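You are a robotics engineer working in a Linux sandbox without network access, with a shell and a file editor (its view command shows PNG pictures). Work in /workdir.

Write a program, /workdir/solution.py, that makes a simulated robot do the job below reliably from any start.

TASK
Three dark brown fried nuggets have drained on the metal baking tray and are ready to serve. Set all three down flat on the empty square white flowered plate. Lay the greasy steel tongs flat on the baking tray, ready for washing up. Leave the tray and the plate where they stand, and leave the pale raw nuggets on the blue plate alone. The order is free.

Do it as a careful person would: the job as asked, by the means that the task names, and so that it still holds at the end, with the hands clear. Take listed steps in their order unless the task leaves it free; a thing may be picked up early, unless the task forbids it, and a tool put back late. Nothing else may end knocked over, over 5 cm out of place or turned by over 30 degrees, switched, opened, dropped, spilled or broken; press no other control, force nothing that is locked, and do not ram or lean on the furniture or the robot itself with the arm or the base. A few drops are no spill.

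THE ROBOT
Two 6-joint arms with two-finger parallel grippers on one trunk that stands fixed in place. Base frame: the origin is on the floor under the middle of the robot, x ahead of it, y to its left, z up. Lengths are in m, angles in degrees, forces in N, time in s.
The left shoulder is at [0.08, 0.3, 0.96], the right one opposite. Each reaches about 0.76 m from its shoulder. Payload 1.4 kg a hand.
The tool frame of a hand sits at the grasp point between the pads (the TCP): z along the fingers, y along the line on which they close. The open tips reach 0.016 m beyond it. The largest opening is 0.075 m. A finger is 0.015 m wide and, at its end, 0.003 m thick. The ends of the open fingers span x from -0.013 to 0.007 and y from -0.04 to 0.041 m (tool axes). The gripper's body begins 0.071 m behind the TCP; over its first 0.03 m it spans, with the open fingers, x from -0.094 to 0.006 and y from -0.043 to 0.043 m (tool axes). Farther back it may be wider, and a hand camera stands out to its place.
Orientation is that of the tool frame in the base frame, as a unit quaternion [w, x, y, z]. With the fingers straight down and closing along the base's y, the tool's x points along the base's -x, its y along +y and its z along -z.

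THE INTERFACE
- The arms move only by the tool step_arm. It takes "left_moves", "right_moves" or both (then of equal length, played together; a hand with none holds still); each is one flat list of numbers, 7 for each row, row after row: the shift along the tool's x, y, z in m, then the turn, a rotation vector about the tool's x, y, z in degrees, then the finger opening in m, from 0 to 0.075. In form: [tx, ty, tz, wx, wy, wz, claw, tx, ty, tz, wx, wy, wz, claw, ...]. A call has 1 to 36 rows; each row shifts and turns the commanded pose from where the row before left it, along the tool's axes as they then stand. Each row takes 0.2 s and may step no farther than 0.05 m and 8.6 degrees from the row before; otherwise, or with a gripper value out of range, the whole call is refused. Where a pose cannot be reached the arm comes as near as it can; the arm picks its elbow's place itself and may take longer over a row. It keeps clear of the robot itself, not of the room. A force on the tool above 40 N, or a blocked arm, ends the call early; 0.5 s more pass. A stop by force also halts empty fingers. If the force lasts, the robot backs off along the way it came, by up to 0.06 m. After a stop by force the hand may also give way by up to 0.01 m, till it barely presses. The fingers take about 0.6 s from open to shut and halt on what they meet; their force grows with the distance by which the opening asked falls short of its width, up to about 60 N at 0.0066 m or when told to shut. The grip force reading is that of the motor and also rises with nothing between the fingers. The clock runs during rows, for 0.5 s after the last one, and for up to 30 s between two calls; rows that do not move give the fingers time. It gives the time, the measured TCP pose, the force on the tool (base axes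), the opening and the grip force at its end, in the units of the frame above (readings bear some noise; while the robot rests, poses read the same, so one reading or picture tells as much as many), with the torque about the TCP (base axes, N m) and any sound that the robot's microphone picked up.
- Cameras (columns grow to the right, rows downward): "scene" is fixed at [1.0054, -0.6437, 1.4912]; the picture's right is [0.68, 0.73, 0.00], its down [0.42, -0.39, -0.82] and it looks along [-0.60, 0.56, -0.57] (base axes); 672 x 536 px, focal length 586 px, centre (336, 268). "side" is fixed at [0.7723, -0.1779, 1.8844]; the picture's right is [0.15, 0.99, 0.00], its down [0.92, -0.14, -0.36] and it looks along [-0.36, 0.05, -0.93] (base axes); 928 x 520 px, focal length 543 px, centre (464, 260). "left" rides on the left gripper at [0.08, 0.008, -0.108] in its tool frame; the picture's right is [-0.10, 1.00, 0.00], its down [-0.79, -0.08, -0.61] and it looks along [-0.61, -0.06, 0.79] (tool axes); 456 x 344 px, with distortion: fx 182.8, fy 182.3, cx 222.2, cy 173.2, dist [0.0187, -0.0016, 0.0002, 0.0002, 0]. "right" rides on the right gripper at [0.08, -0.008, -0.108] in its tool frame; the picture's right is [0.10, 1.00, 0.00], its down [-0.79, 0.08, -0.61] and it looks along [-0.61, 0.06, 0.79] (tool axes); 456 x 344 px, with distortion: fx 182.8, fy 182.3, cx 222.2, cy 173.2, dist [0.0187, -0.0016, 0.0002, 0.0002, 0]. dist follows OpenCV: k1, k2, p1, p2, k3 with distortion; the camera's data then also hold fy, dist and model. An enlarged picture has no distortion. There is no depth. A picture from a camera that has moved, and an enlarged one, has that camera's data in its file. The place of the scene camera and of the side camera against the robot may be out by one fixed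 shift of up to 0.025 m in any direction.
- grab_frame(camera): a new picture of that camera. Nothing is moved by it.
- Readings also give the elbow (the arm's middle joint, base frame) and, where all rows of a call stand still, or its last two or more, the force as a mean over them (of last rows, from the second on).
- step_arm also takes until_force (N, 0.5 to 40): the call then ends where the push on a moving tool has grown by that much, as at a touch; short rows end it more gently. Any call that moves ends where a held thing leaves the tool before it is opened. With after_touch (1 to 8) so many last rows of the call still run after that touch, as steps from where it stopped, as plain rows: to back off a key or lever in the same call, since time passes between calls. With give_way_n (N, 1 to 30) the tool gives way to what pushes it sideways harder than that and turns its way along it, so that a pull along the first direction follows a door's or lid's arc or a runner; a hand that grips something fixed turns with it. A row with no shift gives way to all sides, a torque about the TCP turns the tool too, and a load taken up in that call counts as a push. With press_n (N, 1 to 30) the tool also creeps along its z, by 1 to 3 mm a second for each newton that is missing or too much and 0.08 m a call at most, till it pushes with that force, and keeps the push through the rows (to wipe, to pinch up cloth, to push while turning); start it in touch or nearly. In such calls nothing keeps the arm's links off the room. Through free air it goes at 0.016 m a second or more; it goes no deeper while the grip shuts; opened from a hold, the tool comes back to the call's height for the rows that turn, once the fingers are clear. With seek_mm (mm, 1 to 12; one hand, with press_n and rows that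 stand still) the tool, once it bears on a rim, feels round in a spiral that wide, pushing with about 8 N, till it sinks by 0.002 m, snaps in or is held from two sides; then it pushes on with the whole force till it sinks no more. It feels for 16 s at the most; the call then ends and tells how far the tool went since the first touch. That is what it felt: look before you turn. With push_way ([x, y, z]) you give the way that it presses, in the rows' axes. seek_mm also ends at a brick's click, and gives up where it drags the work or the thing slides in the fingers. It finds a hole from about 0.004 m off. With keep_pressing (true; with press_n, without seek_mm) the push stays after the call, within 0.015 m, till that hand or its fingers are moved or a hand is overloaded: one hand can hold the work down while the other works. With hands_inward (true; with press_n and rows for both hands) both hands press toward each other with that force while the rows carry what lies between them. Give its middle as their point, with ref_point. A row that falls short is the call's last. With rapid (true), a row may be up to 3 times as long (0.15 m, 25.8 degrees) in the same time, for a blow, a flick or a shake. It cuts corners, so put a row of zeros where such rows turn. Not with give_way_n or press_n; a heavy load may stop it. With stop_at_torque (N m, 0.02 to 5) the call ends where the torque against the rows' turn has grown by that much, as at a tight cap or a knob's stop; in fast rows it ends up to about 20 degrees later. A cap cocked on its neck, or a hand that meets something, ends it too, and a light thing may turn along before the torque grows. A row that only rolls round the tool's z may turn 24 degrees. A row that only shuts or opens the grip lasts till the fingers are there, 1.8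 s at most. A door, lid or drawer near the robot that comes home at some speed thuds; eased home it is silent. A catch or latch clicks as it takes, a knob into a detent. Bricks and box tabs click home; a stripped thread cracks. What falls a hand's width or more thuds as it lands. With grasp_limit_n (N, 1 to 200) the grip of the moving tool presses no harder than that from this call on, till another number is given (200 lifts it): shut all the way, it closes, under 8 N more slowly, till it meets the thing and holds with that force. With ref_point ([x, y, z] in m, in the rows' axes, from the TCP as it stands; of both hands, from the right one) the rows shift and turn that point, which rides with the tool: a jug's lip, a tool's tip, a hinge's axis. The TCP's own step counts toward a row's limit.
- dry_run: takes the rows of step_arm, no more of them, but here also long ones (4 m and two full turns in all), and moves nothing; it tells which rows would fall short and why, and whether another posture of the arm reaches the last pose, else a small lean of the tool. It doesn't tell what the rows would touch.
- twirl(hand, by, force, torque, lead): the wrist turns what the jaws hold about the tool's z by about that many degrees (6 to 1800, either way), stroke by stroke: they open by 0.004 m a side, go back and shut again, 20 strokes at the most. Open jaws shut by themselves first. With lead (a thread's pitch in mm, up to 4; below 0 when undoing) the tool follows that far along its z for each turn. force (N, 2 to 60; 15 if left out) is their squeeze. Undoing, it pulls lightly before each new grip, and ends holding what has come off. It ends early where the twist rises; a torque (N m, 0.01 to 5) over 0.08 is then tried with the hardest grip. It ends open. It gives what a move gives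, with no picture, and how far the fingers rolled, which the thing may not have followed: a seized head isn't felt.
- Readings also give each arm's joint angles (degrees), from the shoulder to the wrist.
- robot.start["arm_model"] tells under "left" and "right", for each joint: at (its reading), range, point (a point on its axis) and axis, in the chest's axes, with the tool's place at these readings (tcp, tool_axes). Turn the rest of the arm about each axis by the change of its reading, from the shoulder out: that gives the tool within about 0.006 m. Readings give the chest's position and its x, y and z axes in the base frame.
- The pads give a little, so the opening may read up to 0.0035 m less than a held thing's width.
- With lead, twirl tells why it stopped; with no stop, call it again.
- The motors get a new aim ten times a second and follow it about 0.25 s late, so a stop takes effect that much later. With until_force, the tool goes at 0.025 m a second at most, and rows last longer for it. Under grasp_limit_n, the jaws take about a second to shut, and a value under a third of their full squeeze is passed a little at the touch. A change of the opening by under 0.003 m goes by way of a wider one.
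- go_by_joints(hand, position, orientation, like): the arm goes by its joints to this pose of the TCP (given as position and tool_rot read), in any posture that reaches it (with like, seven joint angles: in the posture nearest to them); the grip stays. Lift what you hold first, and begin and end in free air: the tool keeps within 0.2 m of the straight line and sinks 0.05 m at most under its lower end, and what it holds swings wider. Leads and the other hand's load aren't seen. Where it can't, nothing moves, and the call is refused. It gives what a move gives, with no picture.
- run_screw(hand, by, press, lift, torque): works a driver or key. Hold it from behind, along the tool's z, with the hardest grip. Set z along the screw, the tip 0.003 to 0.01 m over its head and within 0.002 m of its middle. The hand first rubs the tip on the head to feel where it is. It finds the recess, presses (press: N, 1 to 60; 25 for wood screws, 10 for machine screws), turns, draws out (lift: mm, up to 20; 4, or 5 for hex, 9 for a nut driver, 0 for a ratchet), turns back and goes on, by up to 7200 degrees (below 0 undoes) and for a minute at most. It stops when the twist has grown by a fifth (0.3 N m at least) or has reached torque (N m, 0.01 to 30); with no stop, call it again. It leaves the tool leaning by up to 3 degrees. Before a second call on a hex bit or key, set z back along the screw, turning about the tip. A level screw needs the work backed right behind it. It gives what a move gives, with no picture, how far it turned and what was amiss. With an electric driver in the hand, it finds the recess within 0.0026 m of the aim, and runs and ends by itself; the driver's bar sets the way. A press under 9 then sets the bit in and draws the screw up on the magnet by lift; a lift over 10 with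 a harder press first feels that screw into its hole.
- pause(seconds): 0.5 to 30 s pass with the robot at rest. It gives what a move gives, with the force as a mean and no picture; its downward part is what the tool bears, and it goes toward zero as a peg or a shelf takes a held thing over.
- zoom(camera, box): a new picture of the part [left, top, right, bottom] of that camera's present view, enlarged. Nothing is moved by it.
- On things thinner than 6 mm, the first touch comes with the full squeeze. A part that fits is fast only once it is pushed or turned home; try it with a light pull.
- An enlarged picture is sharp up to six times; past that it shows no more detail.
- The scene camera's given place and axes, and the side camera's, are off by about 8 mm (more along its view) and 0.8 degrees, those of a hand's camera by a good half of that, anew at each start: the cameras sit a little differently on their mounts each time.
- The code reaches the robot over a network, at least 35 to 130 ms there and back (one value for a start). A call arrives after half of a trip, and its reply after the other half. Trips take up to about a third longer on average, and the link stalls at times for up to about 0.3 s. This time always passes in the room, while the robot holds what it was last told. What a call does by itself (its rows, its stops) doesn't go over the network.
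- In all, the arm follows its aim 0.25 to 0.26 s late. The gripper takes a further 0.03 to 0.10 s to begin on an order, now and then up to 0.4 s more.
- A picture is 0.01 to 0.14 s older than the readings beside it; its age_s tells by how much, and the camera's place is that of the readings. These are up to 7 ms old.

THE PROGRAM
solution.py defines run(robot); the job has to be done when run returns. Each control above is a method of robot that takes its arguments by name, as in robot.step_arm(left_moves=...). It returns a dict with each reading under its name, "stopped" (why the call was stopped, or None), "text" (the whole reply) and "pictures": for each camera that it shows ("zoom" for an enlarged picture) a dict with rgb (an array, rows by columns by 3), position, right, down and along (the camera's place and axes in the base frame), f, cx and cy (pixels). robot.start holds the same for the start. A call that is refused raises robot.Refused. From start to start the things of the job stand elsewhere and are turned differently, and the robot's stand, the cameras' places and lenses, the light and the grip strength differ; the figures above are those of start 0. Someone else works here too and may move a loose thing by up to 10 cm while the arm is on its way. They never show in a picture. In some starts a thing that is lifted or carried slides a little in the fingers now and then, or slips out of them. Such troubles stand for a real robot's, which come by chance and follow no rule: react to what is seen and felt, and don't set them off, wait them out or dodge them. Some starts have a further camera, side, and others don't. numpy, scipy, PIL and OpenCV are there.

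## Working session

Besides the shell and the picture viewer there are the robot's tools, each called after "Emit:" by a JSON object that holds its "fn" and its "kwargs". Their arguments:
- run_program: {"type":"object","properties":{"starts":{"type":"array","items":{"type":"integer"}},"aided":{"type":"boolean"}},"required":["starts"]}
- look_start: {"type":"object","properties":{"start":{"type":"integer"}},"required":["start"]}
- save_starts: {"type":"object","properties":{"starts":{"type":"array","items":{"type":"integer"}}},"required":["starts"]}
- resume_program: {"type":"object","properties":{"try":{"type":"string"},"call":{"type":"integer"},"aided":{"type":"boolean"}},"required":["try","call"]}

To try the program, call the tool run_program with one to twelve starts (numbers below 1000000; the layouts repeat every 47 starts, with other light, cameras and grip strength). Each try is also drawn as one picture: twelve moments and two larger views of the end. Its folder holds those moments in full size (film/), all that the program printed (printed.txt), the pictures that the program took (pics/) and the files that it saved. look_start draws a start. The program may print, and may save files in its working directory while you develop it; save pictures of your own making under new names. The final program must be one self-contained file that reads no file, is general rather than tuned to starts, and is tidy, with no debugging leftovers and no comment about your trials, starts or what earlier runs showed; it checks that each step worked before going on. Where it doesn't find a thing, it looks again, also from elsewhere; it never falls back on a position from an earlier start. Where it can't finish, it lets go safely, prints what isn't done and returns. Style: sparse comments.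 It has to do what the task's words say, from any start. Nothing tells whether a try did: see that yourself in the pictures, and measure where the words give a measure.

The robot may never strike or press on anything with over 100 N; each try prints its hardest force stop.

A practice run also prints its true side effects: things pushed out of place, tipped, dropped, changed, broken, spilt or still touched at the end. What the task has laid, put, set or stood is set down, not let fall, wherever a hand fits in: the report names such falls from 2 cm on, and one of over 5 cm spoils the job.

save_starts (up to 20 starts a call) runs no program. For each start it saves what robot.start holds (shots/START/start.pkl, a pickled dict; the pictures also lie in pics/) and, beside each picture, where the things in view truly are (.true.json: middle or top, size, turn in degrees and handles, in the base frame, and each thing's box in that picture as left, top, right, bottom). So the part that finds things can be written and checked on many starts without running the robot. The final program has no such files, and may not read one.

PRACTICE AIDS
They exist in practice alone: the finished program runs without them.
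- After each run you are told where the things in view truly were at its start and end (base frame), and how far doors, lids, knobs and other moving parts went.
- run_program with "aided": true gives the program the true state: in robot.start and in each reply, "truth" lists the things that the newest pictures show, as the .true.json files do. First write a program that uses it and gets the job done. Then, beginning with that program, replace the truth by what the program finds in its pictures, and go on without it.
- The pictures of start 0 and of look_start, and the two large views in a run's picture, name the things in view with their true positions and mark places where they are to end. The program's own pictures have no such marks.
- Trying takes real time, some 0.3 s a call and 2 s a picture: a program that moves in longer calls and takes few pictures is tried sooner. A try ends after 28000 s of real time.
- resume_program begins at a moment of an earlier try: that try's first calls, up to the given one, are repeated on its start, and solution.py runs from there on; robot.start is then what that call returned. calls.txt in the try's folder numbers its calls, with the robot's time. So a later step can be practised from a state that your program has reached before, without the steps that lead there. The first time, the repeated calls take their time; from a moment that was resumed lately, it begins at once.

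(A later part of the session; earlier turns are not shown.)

View /workdir/view/a.png

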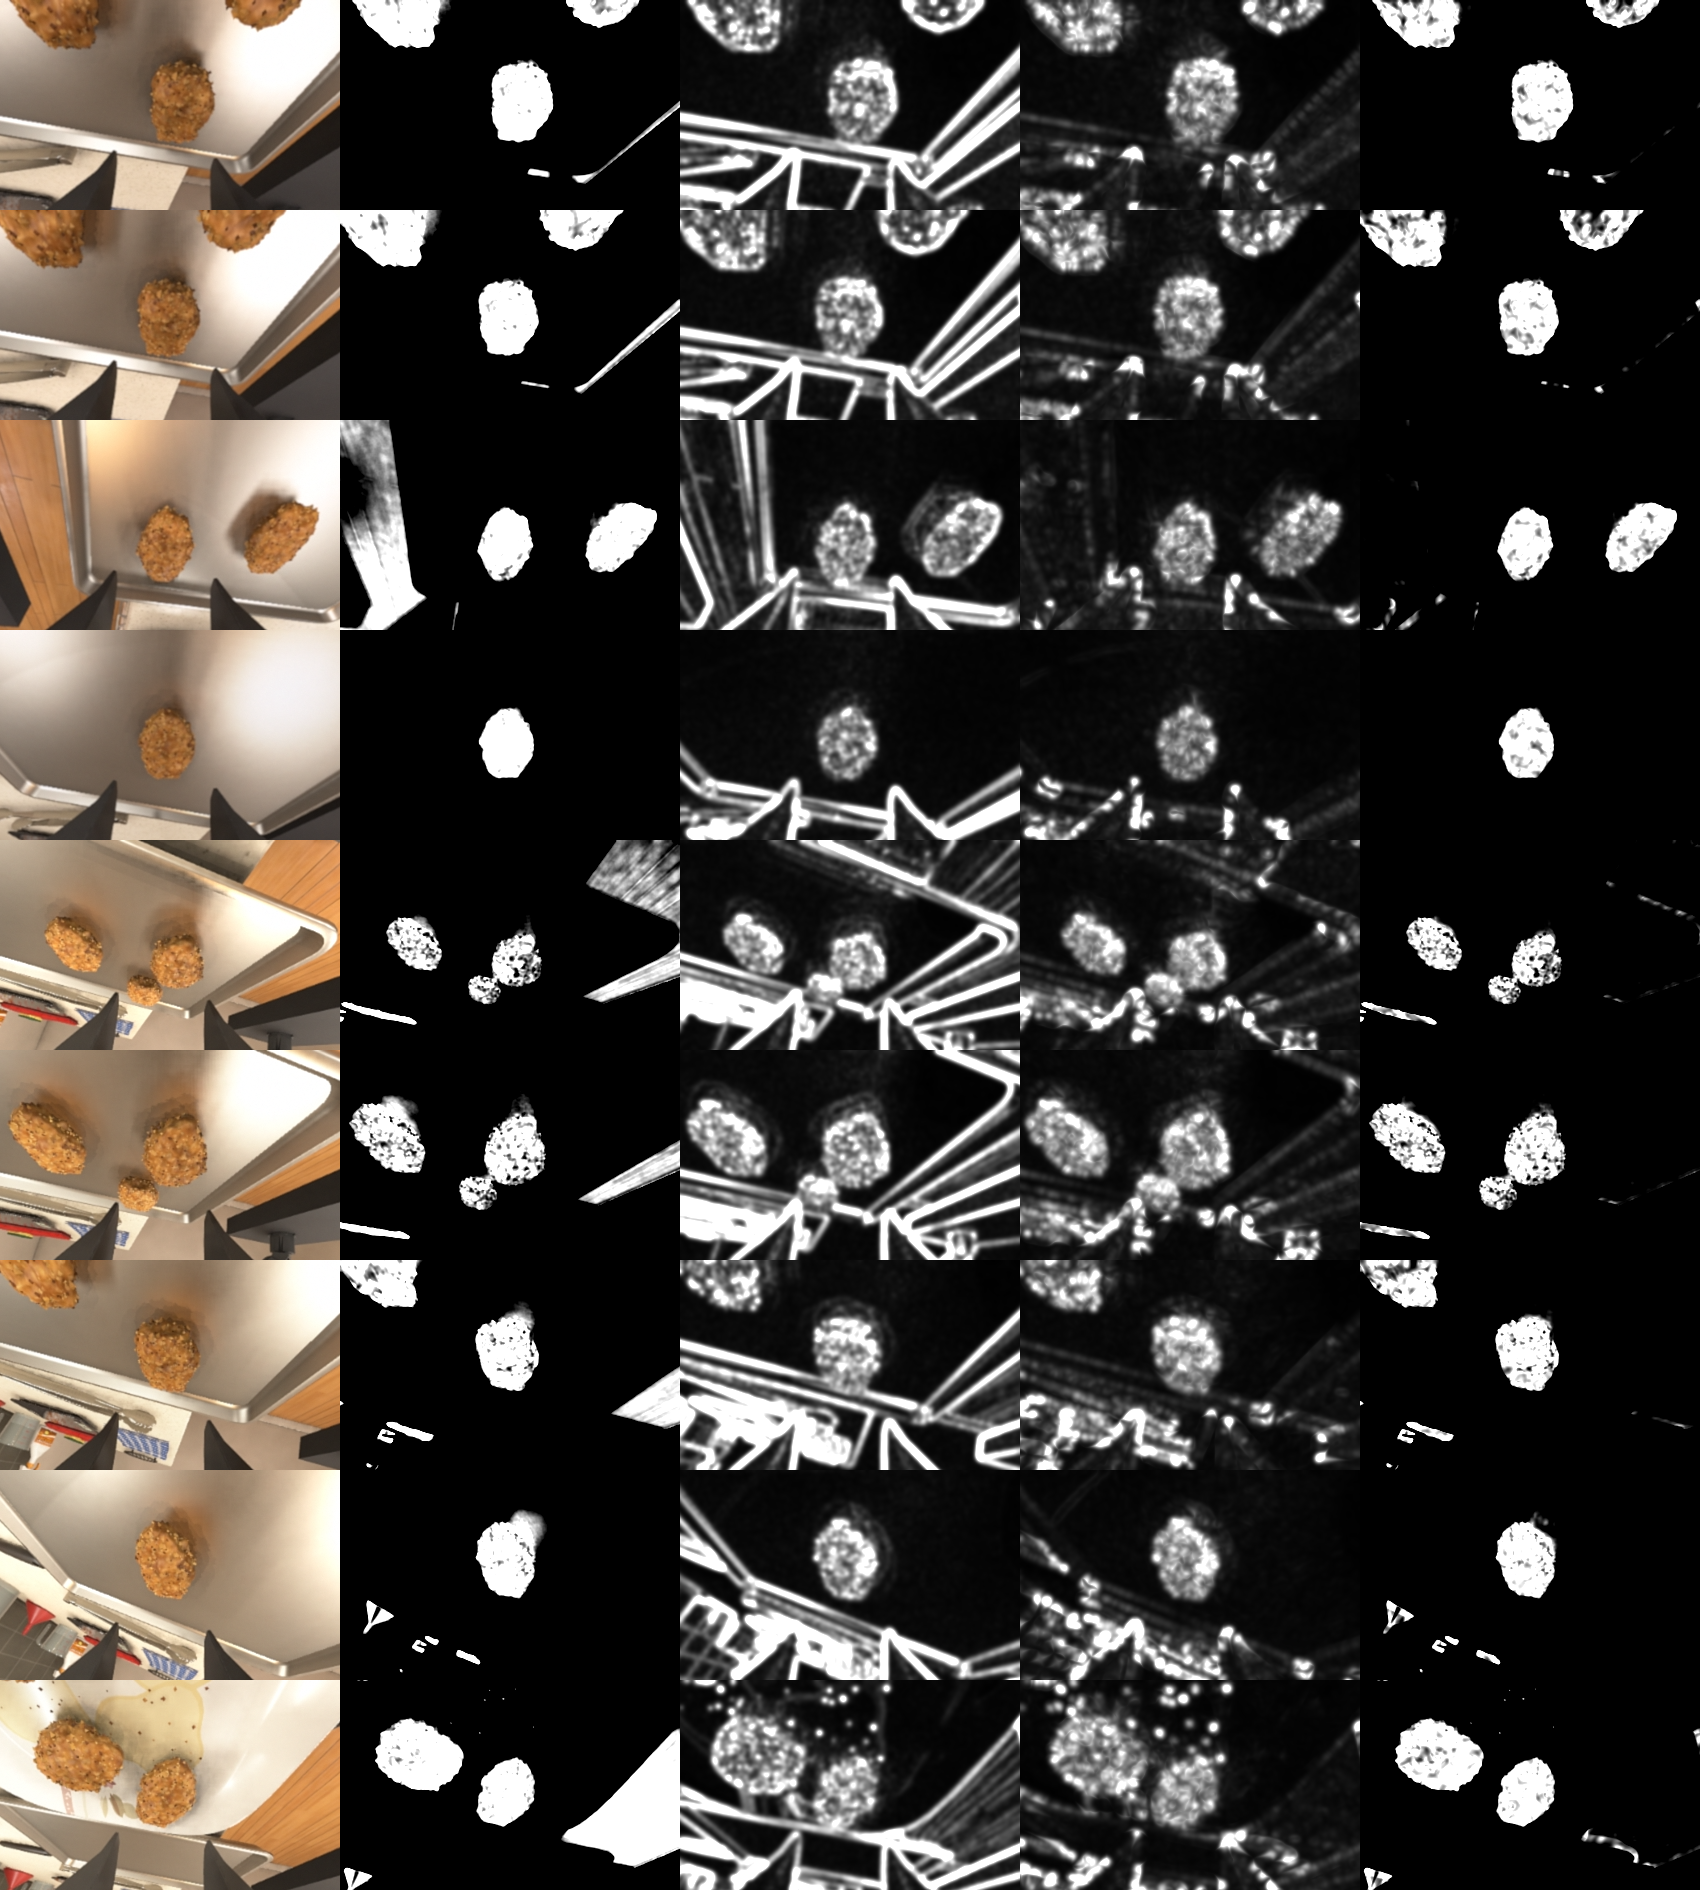

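```bash
cd /workdir/dev; wc -l *.py; cat build.py; cat a_head.py; cat b_see.py
```

```text
   66 a_head.py
  267 b_see.py
  104 b_tongs.py
    8 build.py
  164 c_move.py
   17 common.py
  205 d_plan.py
  120 e_job.py
   24 ev1.py
   23 ev2.py
   26 ev3.py
    7 ev4.py
   25 kin.py
   73 lib0.py
   20 p0.py
   23 p1.py
    6 pics.py
   14 t2.py
   27 t3.py
   26 t4.py
   14 t5.py
   53 z_dev.py
 1312 total
import sys,re
parts=''.join(open('/workdir/dev/'+f).read() for f in ('a_head.py','b_see.py','b_tongs.py','c_move.py','d_plan.py','e_job.py'))
if sys.argv[1:]==['final']:
    out=''.join(l for l in parts.splitlines(True) if not l.rstrip().endswith('#dev'))
else:
    out=parts+open('/workdir/dev/z_dev.py').read()+''.join((open('/workdir/dev/'+a).read() if a.endswith('.py') else a)+'\n' for a in sys.argv[1:])
compile(out,'solution.py','exec')
open('/workdir/solution.py','w').write(out);print(len(out.splitlines()),'lines')
"""Serve three fried nuggets from the baking tray onto the square plate, then lay the tongs on the tray."""
import itertools
from collections import namedtuple

import cv2
import numpy as np
from scipy import fft
from scipy.optimize import least_squares
from scipy.spatial.transform import Rotation

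# Heights and sizes (m). Sizes are half-extents.
COUNTER = 0.914
TRAY_FLOOR, TRAY_RIM = 0.918, 0.932
PLATE_FLOOR, PLATE_RIM = 0.919, 0.944
TRAY_OUTER, TRAY_FLAT = np.array([0.195, 0.135]), np.array([0.1775, 0.1175])
PLATE_OUTER, PLATE_FLAT = 0.126, 0.074
NUGGET = np.array([0.037, 0.0265, 0.016])
NUGGET_Z = TRAY_FLOOR + NUGGET[2]
TONGS_HALF, TONGS_Z = 0.1535, 0.928
WORKSPACE = (0.2, 1.1, -0.75, 0.7)
UP = np.array([0.0, 0.0, 1.0])

Thing = namedtuple("Thing", "xy yaw score")


def rot2(deg):
    c, s = np.cos(np.radians(deg)), np.sin(np.radians(deg))
    return np.array([[c, -s], [s, c]])


def way(deg):
    return rot2(deg)[:, 0]


def bearing(vector):
    return np.degrees(np.arctan2(vector[..., 1], vector[..., 0]))


def wrap(deg, period=360):
    return (deg + period / 2) % period - period / 2


def at(xy, z):
    xy = np.asarray(xy, float)
    return np.concatenate([xy, np.broadcast_to(z, xy.shape[:-1])[..., None]], -1)


def local(thing, xy):
    return (np.asarray(xy) - thing.xy) @ rot2(thing.yaw)


def gap(a, b):
    return np.linalg.norm(np.asarray(a) - b, axis=-1)


def around(xy, half):
    return xy[0] - half, xy[0] + half, xy[1] - half, xy[1] + half


def choices(*axes):
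    return np.array(list(itertools.product(*axes)), float)


def blur(image, sigma):
    return cv2.GaussianBlur(image.astype(np.float32), (0, 0), sigma)


# ---------------------------------------------------------------- seeing

class View:
    """A picture with its camera; `shift` corrects the camera's place."""

    def __init__(self, picture, shift=(0, 0, 0)):
        self.rgb = np.asarray(picture["rgb"])
        self.eye = np.asarray(picture["position"], float) + shift
        self.axes = np.array([picture[k] for k in ("right", "down", "along")], float)
        self.f = np.array([picture["f"], picture.get("fy", picture["f"])], float)
        self.centre = np.array([picture["cx"], picture["cy"]], float) - 0.5
        self.k = np.array(picture["dist"][:2] if "dist" in picture else (0, 0), float)
        self.log = np.log(self.rgb.astype(np.float32) + 6)
        self.warm = blur(self.log[..., 0] - self.log[..., 2], 0.7)
        self.clear = np.ones(self.rgb.shape[:2], bool)

    def project(self, points):
        d = (np.asarray(points) - self.eye) @ self.axes.T
        n = d[..., :2] / np.maximum(d[..., 2:], 1e-3)
        r2 = np.minimum((n * n).sum(-1, keepdims=True), 4)
        return self.centre + self.f * n * (1 + self.k[0] * r2 + self.k[1] * r2 * r2)

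    def rays(self, pixels):
        n = seen = (np.asarray(pixels, float) - self.centre) / self.f
        for _ in range(3):
            r2 = (n * n).sum(-1, keepdims=True)
            n = seen / (1 + self.k[0] * r2 + self.k[1] * r2 * r2)
        d = at(n, 1.0) @ self.axes
        return d / np.linalg.norm(d, axis=-1, keepdims=True)

    def hit(self, rays, z):
        return self.eye[:2] + rays[..., :2] * (z - self.eye[2]) / np.minimum(rays[..., 2:], -1e-3)

    def sample(self, image, points):
        uv = np.clip(self.project(points), -1e4, 1e4).astype(np.float32)
        return cv2.remap(image.astype(np.float32), uv[..., 0], uv[..., 1], cv2.INTER_LINEAR)

    def top(self, z, box, res):
        """Log colours seen from above on the plane z, where they are valid, and the cells' places."""
        grid = np.dstack(np.meshgrid(np.arange(box[0], box[1], res), np.arange(box[2], box[3], res), indexing="ij"))
        valid = self.sample(self.clear, at(grid, z)) > 0.999
        return self.sample(self.log, at(grid, z)), valid, grid

    def neutral(self):
        """Warmth (log red over blue) of the pale surfaces, which carries the colour cast."""
        light = self.log[..., 1]
        pale = (light > np.percentile(light, 55)) & (self.warm > -0.1) & (self.warm < 0.7)
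        return float(np.median(self.warm[pale])) if pale.any() else 0.25


def edge_field(image, valid, soft):
    """Edge direction as a doubled angle, with a strength that saturates."""
    light = image.mean(-1)
    channels = (light, 2.5 * (image[..., 0] - image[..., 2]))
    field, energy = 0, 0
    for channel in channels:
        g = blur(channel, 0.8)
        g = (cv2.Sobel(g, cv2.CV_32F, 1, 0) * 1j + cv2.Sobel(g, cv2.CV_32F, 0, 1)) / 8
        field, energy = field + g * g, energy + abs(g) ** 2
    return field / (energy + soft ** 2) * cv2.erode(valid.astype(np.uint8), np.ones((7, 7)))


def rounded_box(half, radius, step=0.003):
    t = np.radians(np.arange(0, 91, 10))
    corner = half - radius + radius * np.c_[np.cos(t), np.sin(t)]
    line = np.vstack([corner, corner[::-1] * [-1, 1], -corner, corner[::-1] * [1, -1], corner[:1]])
    s = np.r_[0, np.cumsum(gap(line[1:], line[:-1]))]
    even = np.arange(0, s[-1], step)
    return np.c_[np.interp(even, s, line[:, 0]), np.interp(even, s, line[:, 1])]


def superellipse(half, power, count=240):
    t = np.arange(count) * 2 * np.pi / count
    d = np.c_[np.cos(t), np.sin(t)]
    return half * d / (abs(d) ** power).sum(1, keepdims=True) ** (1 / power)


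def normals(outline):
    t = np.roll(outline, -1, 0) - np.roll(outline, 1, 0)
    return np.c_[t[:, 1], -t[:, 0]] / np.linalg.norm(t, axis=1, keepdims=True)


TRAY_WALL = rounded_box(TRAY_OUTER - 0.007, 0.016)
PLATE_LINE = superellipse(PLATE_OUTER, 3.6)


def tray_edges(view, tray):
    """Outer rim and border of the visible floor, each with the side on which it is quiet."""
    crease = at(rounded_box(TRAY_FLAT + 0.0025, 0.012), TRAY_FLOOR)
    outward = normals(crease[:, :2])
    steep = ((local(tray, view.eye[:2]) - crease[:, :2]) * outward).sum(1) / (view.eye[2] - TRAY_FLOOR)
    crease[steep > 0.7] += at(outward * 0.009, 0.013)[steep > 0.7]
    rim = rounded_box(TRAY_OUTER - 0.0005, 0.024)
    return [(at(rim, TRAY_RIM - 0.002), normals(rim), 1), (crease, outward, -1)]


def plate_edges():
    return [(at(PLATE_LINE, PLATE_RIM - 0.001), normals(PLATE_LINE), -1)]


def match_outline(field, outline, yaws, res, weight=1):
    """Best cell, turn and score of a closed outline in an edge field."""
    shape = [fft.next_fast_len(n + int(abs(outline).max() * 1.3 / res)) for n in field.shape]
    spectrum = fft.fft2(field.astype(np.complex64), shape)
    normal = normals(outline) @ [1, 1j]
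    best = ((0, 0), 0.0, -1.0)
    for yaw in yaws:
        cells = np.round(outline @ rot2(yaw).T / res).astype(int)
        template = np.zeros(shape, np.complex64)
        np.add.at(template, tuple(cells.T), (normal * np.exp(1j * np.radians(yaw))) ** 2 / len(outline))
        score = fft.ifft2(spectrum * fft.fft2(template).conj()).real[:field.shape[0], :field.shape[1]]
        score = blur(score, 0.7) * weight
        cell = np.unravel_index(score.argmax(), score.shape)
        if score[cell] > best[2]:
            best = (cell, float(yaw), float(score[cell]))
    return best


def find_outline(view, outline, z, period, box, soft, weigh=None, tray=None):
    image, valid, grid = view.top(z, box, 0.0025)
    if tray:
        valid &= (abs(local(tray, grid)) > TRAY_OUTER).any(-1)
    field = edge_field(image, valid, soft)
    field = (blur(field.real, 1) + 1j * blur(field.imag, 1))[::2, ::2]
    grid = grid[::2, ::2]
    cell, yaw, score = match_outline(field, outline, np.arange(0, period, 3), 0.005, weigh(grid) if weigh else 1)
    return Thing(grid[cell], wrap(yaw, period), score)


def snap(view, thing, edges, soft, spread=(0.008, 0.008, 2, 0.015, 0.5, 0.5)):
    """Refine x, y, yaw, height and two tilts so that the model's edges lie on the picture's edges."""
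    body = np.vstack([line for line, _, _ in edges]) - COUNTER * UP
    outward = at(np.vstack([normal * quiet for _, normal, quiet in edges]) @ rot2(thing.yaw).T, 0.0)
    spread = np.array(spread, float)

    def placed(p):
        turn = Rotation.from_euler("zxy", [thing.yaw + p[2], p[4], p[5]], degrees=True)
        return turn.apply(body) + at(thing.xy + p[:2], COUNTER + p[3])

    points = placed(np.zeros(6))
    offsets = np.arange(-40, 41) * 0.001
    along = np.cross(UP, outward)
    strip = points[:, None] + offsets[:, None] * outward[:, None]
    colour = np.mean([view.sample(view.log, strip + t * along[:, None]) for t in (-0.001, 0, 0.001)], 0)
    slope = np.gradient(cv2.blur(colour, (1, 7)), axis=1)
    energy = slope.mean(-1) ** 2 + (2.5 * (slope[..., 0] - slope[..., 2])) ** 2
    seen = cv2.erode((view.sample(view.clear, strip) > 0.999).astype(np.uint8), np.ones((7, 9)))
    edge = (energy / (soft ** 2 + energy)).astype(np.float32)
    kernel = np.r_[np.zeros(10), 0.3, 0.4, 0.3, 0, np.full(9, -1 / 9)].astype(np.float32)
    strength = cv2.filter2D(edge, -1, kernel[None], borderType=cv2.BORDER_REPLICATE) * seen

    def slide(p):
        moved = view.hit(placed(p) - view.eye, points[:, 2:])
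        return ((moved - points[:, :2]) * outward[:, :2]).sum(1) / 0.001

    jacobian = np.array([slide(step) * 10 for step in np.diag(spread / 10)])
    rng = np.random.default_rng(0)
    mean, cov = np.zeros(6), np.eye(6)
    for smooth in (3, 2.5, 2, 1.5, 1, 1, 0.7, 0.7, 0.7):
        table = cv2.GaussianBlur(strength, (15, 1), smooth)
        tries = rng.multivariate_normal(mean, cov, 1500)
        cells = np.clip(np.round(tries @ jacobian).astype(int) + 40, 0, 80)
        support = table[np.arange(len(points)), cells].mean(1)
        elite = tries[np.argsort(0.002 * (tries ** 2).sum(1) - support)[:60]]
        mean, cov = elite.mean(0), 1.5 * np.cov(elite.T) + 1e-5 * np.eye(6)
    p = mean * spread
    return Thing(thing.xy + p[:2], thing.yaw + p[2], float(support.max() / max(seen[:, 40].mean(), 0.3))), p[3:]


def find_tray(view, box=WORKSPACE):
    return find_outline(view, TRAY_WALL, (TRAY_FLOOR + TRAY_RIM) / 2, 180, box, 0.015)


def find_plate(view, tray, box=WORKSPACE):
    """The square outline round a white rim and an oil-yellowed middle."""
    neutral, bright = view.neutral(), np.percentile(view.log[..., 1], 80)

    def weigh(grid):
        points = at(grid, PLATE_FLOOR + 0.01)
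        warmth = view.sample(view.warm - neutral, points)
        white = (warmth > -0.4) & (warmth < 0.1) & (view.sample(view.log[..., 1], points) > bright - 0.6)
        seen = view.sample(view.clear, points)
        radius = np.hypot(*np.mgrid[-24:25, -24:25]) * 0.005

        def mean(image, zone):
            return cv2.filter2D(image * seen, -1, zone / zone.sum()) / (cv2.filter2D(seen, -1, zone / zone.sum()) + 0.02)

        middle, rim = radius < 0.065, (radius > 0.09) & (radius < 0.115)
        warmth = np.clip(warmth, -0.3, 0.2)
        stained = np.clip((mean(warmth, middle) - mean(warmth, rim)) / 0.1, 0, 1)
        beside_tray = (abs(local(tray, grid)) > TRAY_OUTER + 0.1).any(-1)
        return np.clip(mean(white, rim) / 0.4 - 1, 0, 1) * (0.75 + 0.25 * stained) * beside_tray

    return find_outline(view, PLATE_LINE, PLATE_RIM - 0.001, 90, box, 0.008, weigh, tray)


def nugget_cover(eye, rays, pose, size):
    """How far each ray passes inside an ellipsoid, in units of its size."""
    frame = np.eye(3)
    frame[:2, :2] = rot2(pose[2])
    frame = frame / (NUGGET * size)
    o, d = (at(pose[:2], NUGGET_Z) - eye) @ frame, rays @ frame
    return 1 - np.sqrt(np.maximum(o @ o - (d @ o) ** 2 / (d * d).sum(1), 1e-9))


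def fit_nuggets(view, crust, blob, count):
    """Fit `count` ellipsoids to one blob. Gives their poses, their size and the overlap."""
    inside = np.argwhere(blob)[:, ::-1]
    radius = np.sqrt(len(inside) / count / np.pi)
    near = cv2.distanceTransform((~blob).astype(np.uint8), cv2.DIST_L2, 3) < 0.6 * radius
    stride = max(1, int(radius / 12))
    pixels = np.argwhere((near & view.clear)[::stride, ::stride])[:, ::-1] * stride
    rays, target = view.rays(pixels), crust[pixels[:, 1], pixels[:, 0]]
    target = target * cv2.dilate(blob.astype(np.uint8), np.ones((5, 5)))[pixels[:, 1], pixels[:, 0]]
    cv2.setRNGSeed(0)
    _, labels, _ = cv2.kmeans(inside.astype(np.float32), count, None, (cv2.TERM_CRITERIA_MAX_ITER, 20, 0), 3,
                              cv2.KMEANS_PP_CENTERS)
    spots = [view.hit(view.rays(inside[labels[:, 0] == i].mean(0)), NUGGET_Z) for i in range(count)]

    def model(p):
        cover = np.max([nugget_cover(view.eye, rays, q, p[0]) for q in p[1:].reshape(-1, 3)], 0)
        return 0.5 + 0.5 * np.tanh(cover / 0.12)

    def misfit(p):
        return np.r_[(model(p) - target) * np.sqrt(count * 300 / len(rays)), (p[0] - 1) / 0.06]

    fits = [least_squares(misfit, np.r_[1, np.c_[spots, [yaw] * count].ravel()], max_nfev=20, ftol=1e-3,
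                          x_scale=[0.1] + [0.005, 0.005, 30] * count) for yaw in (20, 110)]
    p = min(fits, key=lambda fit: fit.cost).x
    a, b = model(p) > 0.5, target > 0.5
    return p[1:].reshape(-1, 3), p[0], (a & b).sum() / max((a | b).sum(), 1)


def find_nuggets(view, box=WORKSPACE):
    """Fried nuggets: warm, rough blobs of the right size that do not lie on blue."""
    warmth = view.warm - view.neutral()
    crust = np.clip((warmth - 0.58) / 0.2 + 0.5, 0, 1) * (view.rgb[..., 0] > 35)
    mask = cv2.morphologyEx(((crust > 0.5) & view.clear).astype(np.uint8), cv2.MORPH_OPEN, np.ones((3, 3)))
    count, labels, stats, middles = cv2.connectedComponentsWithStats(mask, connectivity=4)
    found = []
    for i in np.flatnonzero(stats[1:, cv2.CC_STAT_AREA] > 60) + 1:
        ray = view.rays(middles[i])
        xy = view.hit(ray, NUGGET_Z)
        if not (box[0] < xy[0] < box[1] and box[2] < xy[1] < box[3]):
            continue
        scale = view.f[0] / gap(at(xy, NUGGET_Z), view.eye) / (ray @ view.axes[2]) ** 1.5
        one = np.pi * scale ** 2 * 0.031 * np.hypot(0.031 * ray[2], NUGGET[2] * np.linalg.norm(ray[:2]))
        share = stats[i, cv2.CC_STAT_AREA] / one
        if not 0.3 < share < 3.9:
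            continue
        blob = labels == i
        ring = cv2.distanceTransform((~blob).astype(np.uint8), cv2.DIST_L2, 3) < 0.025 * scale
        core = cv2.distanceTransform(blob.astype(np.uint8), cv2.DIST_L2, 3) > 0.005 * scale
        if not core.any() or (warmth[ring & ~blob] < -0.6).mean() > 0.12:
            continue
        grain = blur(view.log[..., 1], max(0.5, 0.0008 * scale))
        across = [np.gradient(grain, axis=a)[core] * scale * 0.002 for a in (0, 1)]
        rough = np.sqrt(max(np.linalg.eigvalsh(np.cov(across))[0], 0)) if core.sum() > 5 else 0
        if rough < 0.04 or not 0.62 < np.median(warmth[core]) < 1.2:
            continue
        counts = {int(np.clip(round(share + d), 1, 3)) for d in (-0.25, 0.3)}
        fits = [fit_nuggets(view, crust, blob, n) for n in counts]
        poses, size, overlap = max(fits, key=lambda fit: fit[2] - abs(fit[1] - 1) - 0.03 * len(fit[0]))
        score = overlap - max(abs(size - 1) - 0.1, 0)
        found += [Thing(p[:2], wrap(p[2], 180), score) for p in poses]
    return sorted(found, key=lambda n: -n.score)
```

```bash
cd /workdir/dev; cat b_tongs.py; cat c_move.py
```

```text
TONGS_SHAPE = dict(y0=0.015, dy=0.064, h=0.0095, hn=0.0055, hp=0.0155, xs=0.045, xn=0.093, xp=0.124, z=0.9275, dz=0.01, r=0.008, top=0.941, cup=0.0, hx=-0.1455, tip=0.1545, wh=2.0, wb=0.6, wp=1.5, wn=1.0)


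def tongs_half_width(x):
    return 0.015 + 0.064 * x


def tongs_edges(tongs, eye, S=TONGS_SHAPE):
    """Short pieces of the tongs' edges, with weights; x runs from their middle toward the paddles."""
    x = np.r_[np.linspace(-0.138, 0.09, 39), S["tip"] - np.linspace(1, 0, 16) ** 1.5 * 0.06]
    paddle = S["hp"] * np.sqrt(np.maximum(1 - ((x - S["xp"]) / (S["tip"] - S["xp"])) ** 2, 0))
    height = np.maximum(np.interp(x, [S["xs"], S["xn"], 0.11], [S["h"], S["hn"], 0]), paddle)
    hinge = np.array([S["hx"], 0])
    facing = bearing(local(tongs, eye[:2]) - hinge)
    ring = hinge + S["r"] * np.array([way(facing + a) for a in range(-90, 271, 30)])
    lines = [(at(ring, S["top"]), S["wh"]), (at(ring[:7], COUNTER + 0.001), S["wh"])]
    lines += [(at([ring[k]] * 5, np.linspace(COUNTER + 0.001, S["top"], 5)), S["wh"]) for k in (0, 6)]
    for side in (-1, 1):
        y = side * (S["y0"] + S["dy"] * x + S["cup"] * (x > S["xn"]))
        for up, weight in ((1, 1), (-1, S["wb"])):
            line = np.c_[x, y, S["z"] + S["dz"] * x + up * height]
            lines += [(line[:40], weight), (line[39:], weight * S["wp"])]
        beyond = np.linspace(0.162, 0.19, 5)
        lines += [(at(np.c_[x, side * tongs_half_width(x)], 0.928), -S["wn"]) for x in (beyond, -beyond)]
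    return (np.vstack([np.stack([line[:-1], line[1:]], 1) for line, _ in lines]),
            np.concatenate([[weight] * (len(line) - 1) for line, weight in lines]))


def posed(points, thing):
    return at(points[..., :2] @ rot2(thing.yaw).T + thing.xy, points[..., 2])


def fill_pieces(shape, pieces):
    canvas = np.zeros(shape, np.uint8)
    for piece in np.clip(pieces * 16, -3e5, 3e5).astype(np.int32):
        cv2.fillConvexPoly(canvas, cv2.convexHull(piece), 1, shift=4)
    return canvas


def search_tongs(view, tray, box, count=4):
    """Likely poses of the tongs, by matching their edges in a view from above."""
    res = 0.002
    colour, valid, grid = view.top(TONGS_Z, box, res)
    ground = cv2.medianBlur(np.clip(colour * 45, 0, 255).astype(np.uint8), 33) / 45
    warmth = ground[..., 0] - ground[..., 2] - view.neutral()
    plain = (warmth > -0.4) & (warmth < 0.5) & (ground[..., 1] > np.percentile(view.log[..., 1], 80) - 1.3)
    field = edge_field(colour, valid, 0.04) * plain * (abs(tray_margin(tray, grid) + 0.009) > 0.016)
    field, grid = (blur(field.real, 1) + 1j * blur(field.imag, 1))[::2, ::2], grid[::2, ::2]
    shape = [fft.next_fast_len(n + 50) for n in field.shape]
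    spectrum, found = fft.fft2(field.astype(np.complex64), shape), []
    for yaw in np.arange(-180, 180, 1.5):
        model = Thing(grid.mean((0, 1)), yaw, 0)
        pieces, weights = tongs_edges(model, view.eye)
        flat = view.hit(posed(pieces, model) - view.eye, TONGS_Z) - model.xy
        step = (flat[:, 1] - flat[:, 0]) @ [1, 1j]
        wanted = -step ** 2 / (abs(step) + 1e-9) * weights
        template = np.zeros(shape, np.complex64)
        np.add.at(template, tuple(np.round(flat.mean(1) / res / 2).astype(int).T), wanted / abs(wanted)[weights > 0].sum())
        score = fft.ifft2(spectrum * fft.fft2(template).conj()).real[:field.shape[0], :field.shape[1]]
        found.append(Thing(grid.reshape(-1, 2)[score.argmax()], yaw, float(score.max())))
    best = []
    for pose in sorted(found, key=lambda pose: -pose.score):
        if all(gap(pose.xy, other.xy) > 0.03 or abs(wrap(pose.yaw - other.yaw)) > 5 for other in best):
            best.append(pose)
    return best[:count]


def fit_tongs(view, guess, spread, S=TONGS_SHAPE, soft=0.04, rounds=3):
    """Move the model (along, across, turn, height, two tilts) until its edges lie on the picture's edges."""
    pieces, weights = tongs_edges(guess, view.eye, S)
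    pieces = pieces - TONGS_Z * UP
    field = edge_field(view.log, view.clear, soft)
    fields = [blur(np.dstack([field.real, field.imag]), sigma) for sigma in (3, 2.5, 2, 1.5, 1.2, 1, 0.8, 0.8, 0.8)]
    spread = np.array(spread, float)

    def seen_at(p, points):
        turn = Rotation.from_euler("ZYX", p[:, [2, 4, 5]] + [guess.yaw, 0, 0], degrees=True).as_matrix()
        origin = at(guess.xy + p[:, :2] @ rot2(guess.yaw).T, TONGS_Z + p[:, 3])
        uv = view.project(origin[:, None] + points @ turn.transpose(0, 2, 1))
        return np.clip(uv, -1e4, 1e4).astype(np.float32)

    def descend(mean):
        cov = np.diag([0.5, 1, 1, 1, 1, 1])
        for field in fields:
            start, end = (seen_at(mean[None] * spread, pieces[:, k])[0] for k in (0, 1))
            step = (end - start) @ [1j, 1]
            wanted = -step ** 2 / (abs(step) + 1e-6) * weights
            length = abs(wanted) * (weights > 0)
            tries = rng.multivariate_normal(mean, cov, 500)
            uv = seen_at(tries * spread, pieces.mean(1))
            found = cv2.remap(field, uv, None, cv2.INTER_LINEAR)
            support = (found[..., 0] @ wanted.real + found[..., 1] @ wanted.imag) / max(length.sum(), 150)
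            merit = support - 0.004 * (tries ** 2).sum(1)
            elite = np.argsort(-merit)[:25]
            mean, cov = tries[elite].mean(0), 1.5 * np.cov(tries[elite].T) + 0.01 * cov
        shown = cv2.remap(view.clear.astype(np.float32), uv[elite[:1]], None, cv2.INTER_LINEAR)[0] @ length / length.sum()
        return merit.max(), support[elite[0]] / max(shown, 0.7), mean * spread

    rng = np.random.default_rng(0)
    _, score, p = max((descend(np.eye(6)[0] * along) for along in np.linspace(-1.3, 1.3, rounds)), key=lambda fit: fit[0])
    fit_tongs.rest = p[3:]  #dev
    return Thing(guess.xy + rot2(guess.yaw) @ p[:2], wrap(guess.yaw + p[2]), float(score))


# ---------------------------------------------------------------- moving

SIDE = {"left": 1, "right": -1}
OPEN = 0.075


class Setback(Exception):
    """A step did not work; the caller looks again and retries."""


def base_of(hand):
    return np.array([0.06, 0.3 * SIDE[hand]])


def orient(angles):
    """Tool axes for (heading, pitch, roll). Pitch leans the fingers toward the heading, lowering the camera."""
    angles = np.asarray(angles, float)
    turn = Rotation.from_euler("ZXY", (angles[..., [0, 2, 1]] * [1, 1, -1]).reshape(-1, 3), degrees=True)
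    return turn.as_matrix().reshape(angles.shape + (3,)) * [-1, 1, -1]


def angles_of(axes):
    return Rotation.from_matrix(axes * [-1, 1, -1]).as_euler("ZXY", degrees=True)[[0, 2, 1]] * [1, -1, 1]


def slack(hand, position, axes):
    """Margin to the arm's reach and its wrist's stops, from closed-form kinematics (m; a degree counts 2 mm)."""
    x, z = axes[..., 0], axes[..., 2]
    wrist = position - 0.044 * x - 0.1663 * z - at(base_of(hand), 0.96)
    radius = np.linalg.norm(wrist[..., :2], axis=-1)
    out = at(wrist[..., :2] / radius[..., None], 0.0)
    lean = np.arctan2((z * out).sum(-1), -z[..., 2])
    r, h = radius - 0.02 - 0.074 * np.sin(lean), wrist[..., 2] + 0.074 * np.cos(lean)
    span, upper, fore = np.hypot(r, h), 0.264, 0.2522
    forearm = np.arctan2(r, h) + np.arccos(np.clip((fore ** 2 + span ** 2 - upper ** 2) / (2 * fore * span), -1, 1))
    bend = np.degrees(np.pi - forearm - lean) - 13.76
    level = -np.cos(lean)[..., None] * out - np.sin(lean)[..., None] * UP
    twist = np.degrees(np.arctan2((x * np.cross(z, level)).sum(-1), (x * level).sum(-1)))
    return np.min([0.513 - span, span - 0.17, (87 - abs(bend)) * 0.002, (116 - abs(twist)) * 0.002], 0)


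def leaned(hand, position, axes):
    """The axes, leaned outward just as far as the arm needs to get there."""
    pivot = at(way(bearing(position[:2] - base_of(hand)) - 90), 0.0)
    options = Rotation.from_rotvec(np.outer(np.arange(0, 50, 0.5), pivot), degrees=True).as_matrix() @ axes
    margin = slack(hand, position, options)
    return options[np.minimum(margin, 0).argmax()]


class Arm:
    """One arm: its commanded pose (aim) and its latest readings."""

    def __init__(self, robot, hand):
        self.robot, self.hand, self.claw = robot, hand, OPEN
        self.read(robot.start)
        self.aim, self.aim_axes = self.position, self.axes
        self.lens_shift = np.zeros(3)
        self.calibrate(View(robot.start["pictures"][hand]))

    def read(self, reply):
        self.position = np.array(reply[self.hand + "_position"], float)
        self.axes = Rotation.from_quat(np.roll(reply[self.hand + "_tool_rot"], -1)).as_matrix()
        self.width = reply[self.hand + "_grip_width"]

    def calibrate(self, view):
        """Find how the hand camera sits on its mount from the outline of the dark fingers."""
        inner = np.linspace((-0.007, 0, 0.014), (-0.043, 0, -0.035), 10)
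        outer = np.linspace((0.005, 0.002, 0.015), (0.007, 0.007, -0.02), 10)
        beside, within = (self.position + np.vstack([
            (line + [0, self.width / 2 + d * out, 0]) * [1, side, 1]
            for line, out in ((inner, -1), (outer, 1)) for side in (-1, 1)]) @ self.axes.T for d in (0.0011, -0.0011))
        light, shift = blur(view.log[..., 1], 0.6), np.zeros(3)
        for step in (0.0016, 0.0004):
            shifts = shift + choices(*[np.arange(-6, 7) * step] * 3) * [1, 1, 1.6] @ view.axes
            contrast = view.sample(light, beside - shifts[:, None]) - view.sample(light, within - shifts[:, None])
            score = np.tanh(contrast / 0.8).mean(1)
            shift = shifts[score.argmax()]
        if score.max() > 0.3:
            self.lens_shift = shift @ self.axes
        note("lens", self.hand, self.lens_shift, score.max())  #dev

    def look(self, box=None):
        """The hand camera's view, or an enlarged part of it, with the gripper masked out."""
        if box is None:
            picture = self.robot.grab_frame(camera=self.hand)["pictures"][self.hand]
        else:
            picture = self.robot.zoom(camera=self.hand, box=box)["pictures"]["zoom"]
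        view = View(picture, self.axes @ self.lens_shift)
        finger = np.vstack([choices((-0.009, 0.007), (-0.002, 0.004), (0.017,)),
                            choices((-0.075, 0.008), (-0.002, 0.03), (-0.063,))]) + [0, self.width / 2, 0]
        pieces = np.array([finger, finger * [1, -1, 1], choices((-0.095, 0.008), (-0.05, 0.05), (-0.06, -0.12))])
        view.clear = fill_pieces(view.clear.shape, view.project(self.position + pieces @ self.axes.T)) == 0
        keep(view, self)  #dev
        return view

    def play(self, rows, **options):
        for start in range(0, len(rows), 36):
            moves = [float(v) for v in np.ravel(rows[start:start + 36])]
            reply = self.robot.step_arm(**{self.hand + "_moves": moves}, **options)
            self.read(reply)
            if reply["stopped"] or any("out of reach" in key for key in reply):
                self.aim, self.aim_axes = self.position, self.axes
                note("  STOPPED", reply["stopped"], [(k, v) for k, v in reply.items() if "out of reach" in k])  #dev
                return False
        return True

    def rows_to(self, position, axes):
        turn = Rotation.from_matrix(self.aim_axes.T @ axes).as_rotvec(degrees=True)
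        count = int(max(gap(position, self.aim) / 0.048, np.linalg.norm(turn) / 8.4)) + 1
        shift, rows = (position - self.aim) / count, []
        for _ in range(count):
            rows.append([*self.aim_axes.T @ shift, *turn / count, self.claw])
            self.aim = self.aim + shift
            self.aim_axes = self.aim_axes @ Rotation.from_rotvec(turn / count, degrees=True).as_matrix()
        return rows

    def glide(self, position, angles=None, step=0.03):
        """Move the aim along a straight line, easing in and out."""
        start, first = self.aim, angles_of(self.aim_axes)
        last = first if angles is None else np.asarray(angles, float)
        count = int(max(gap(position, start) / step, abs(last - first).max() / 6)) + 2
        rows = []
        for t in np.arange(1, count + 1) / count:
            s = t - 0.6 * np.sin(2 * np.pi * t) / (2 * np.pi)
            point = start + (position - start) * s
            rows += self.rows_to(point, leaned(self.hand, point, orient(first + (last - first) * s)))
        return self.play(rows)

    def settle(self, position, angles, tolerance=0.002, tries=4):
        """Trim the aim until the readings show the pose, since the joints sag and stick."""
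        for _ in range(tries):
            error, tilt = position - self.position, angles - angles_of(self.axes)
            if np.linalg.norm(error) < tolerance and abs(tilt).max() < 1.2:
                break
            self.glide(position + np.clip(self.aim + error - position, -0.03, 0.03),
                       angles + np.clip(angles_of(self.aim_axes) + tilt - angles, -7, 7), 0.01)
        note("  settled", _, (position - self.position) * 1000, angles - angles_of(self.axes), "aim", (self.aim - position) * 1000)  #dev
        return gap(position, self.position)

    def go(self, position, angles, tolerance=0.003, step=0.03):
        self.glide(position, angles, step)
        if self.settle(position, angles, tolerance) > 0.02:
            raise Setback(f"the {self.hand} hand did not get to where it was sent")

    def grip(self, opening, seconds=0.4, **options):
        self.claw = float(np.clip(opening, 0, OPEN))
        self.play([[0, 0, 0, 0, 0, 0, self.claw]] * round(seconds / 0.2), **options)

    def rise(self, height):
        if self.position[2] < height - 0.01:
            self.glide(at(self.aim[:2], height))

    def park(self):
        """Draw the hand up and aside, out of the cameras' way."""
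        side = SIDE[self.hand]
        spot = at(base_of(self.hand) + 0.27 * way(50 * side), 1.02)
        if gap(spot, self.position) > 0.03:
            if self.position[2] < COUNTER - 0.01:
                self.glide(self.aim + [-0.03, 0, 0.005])
            self.rise(1.01)
            self.claw = OPEN
            self.glide(spot, (50 * side, 8, 0), 0.04)
```

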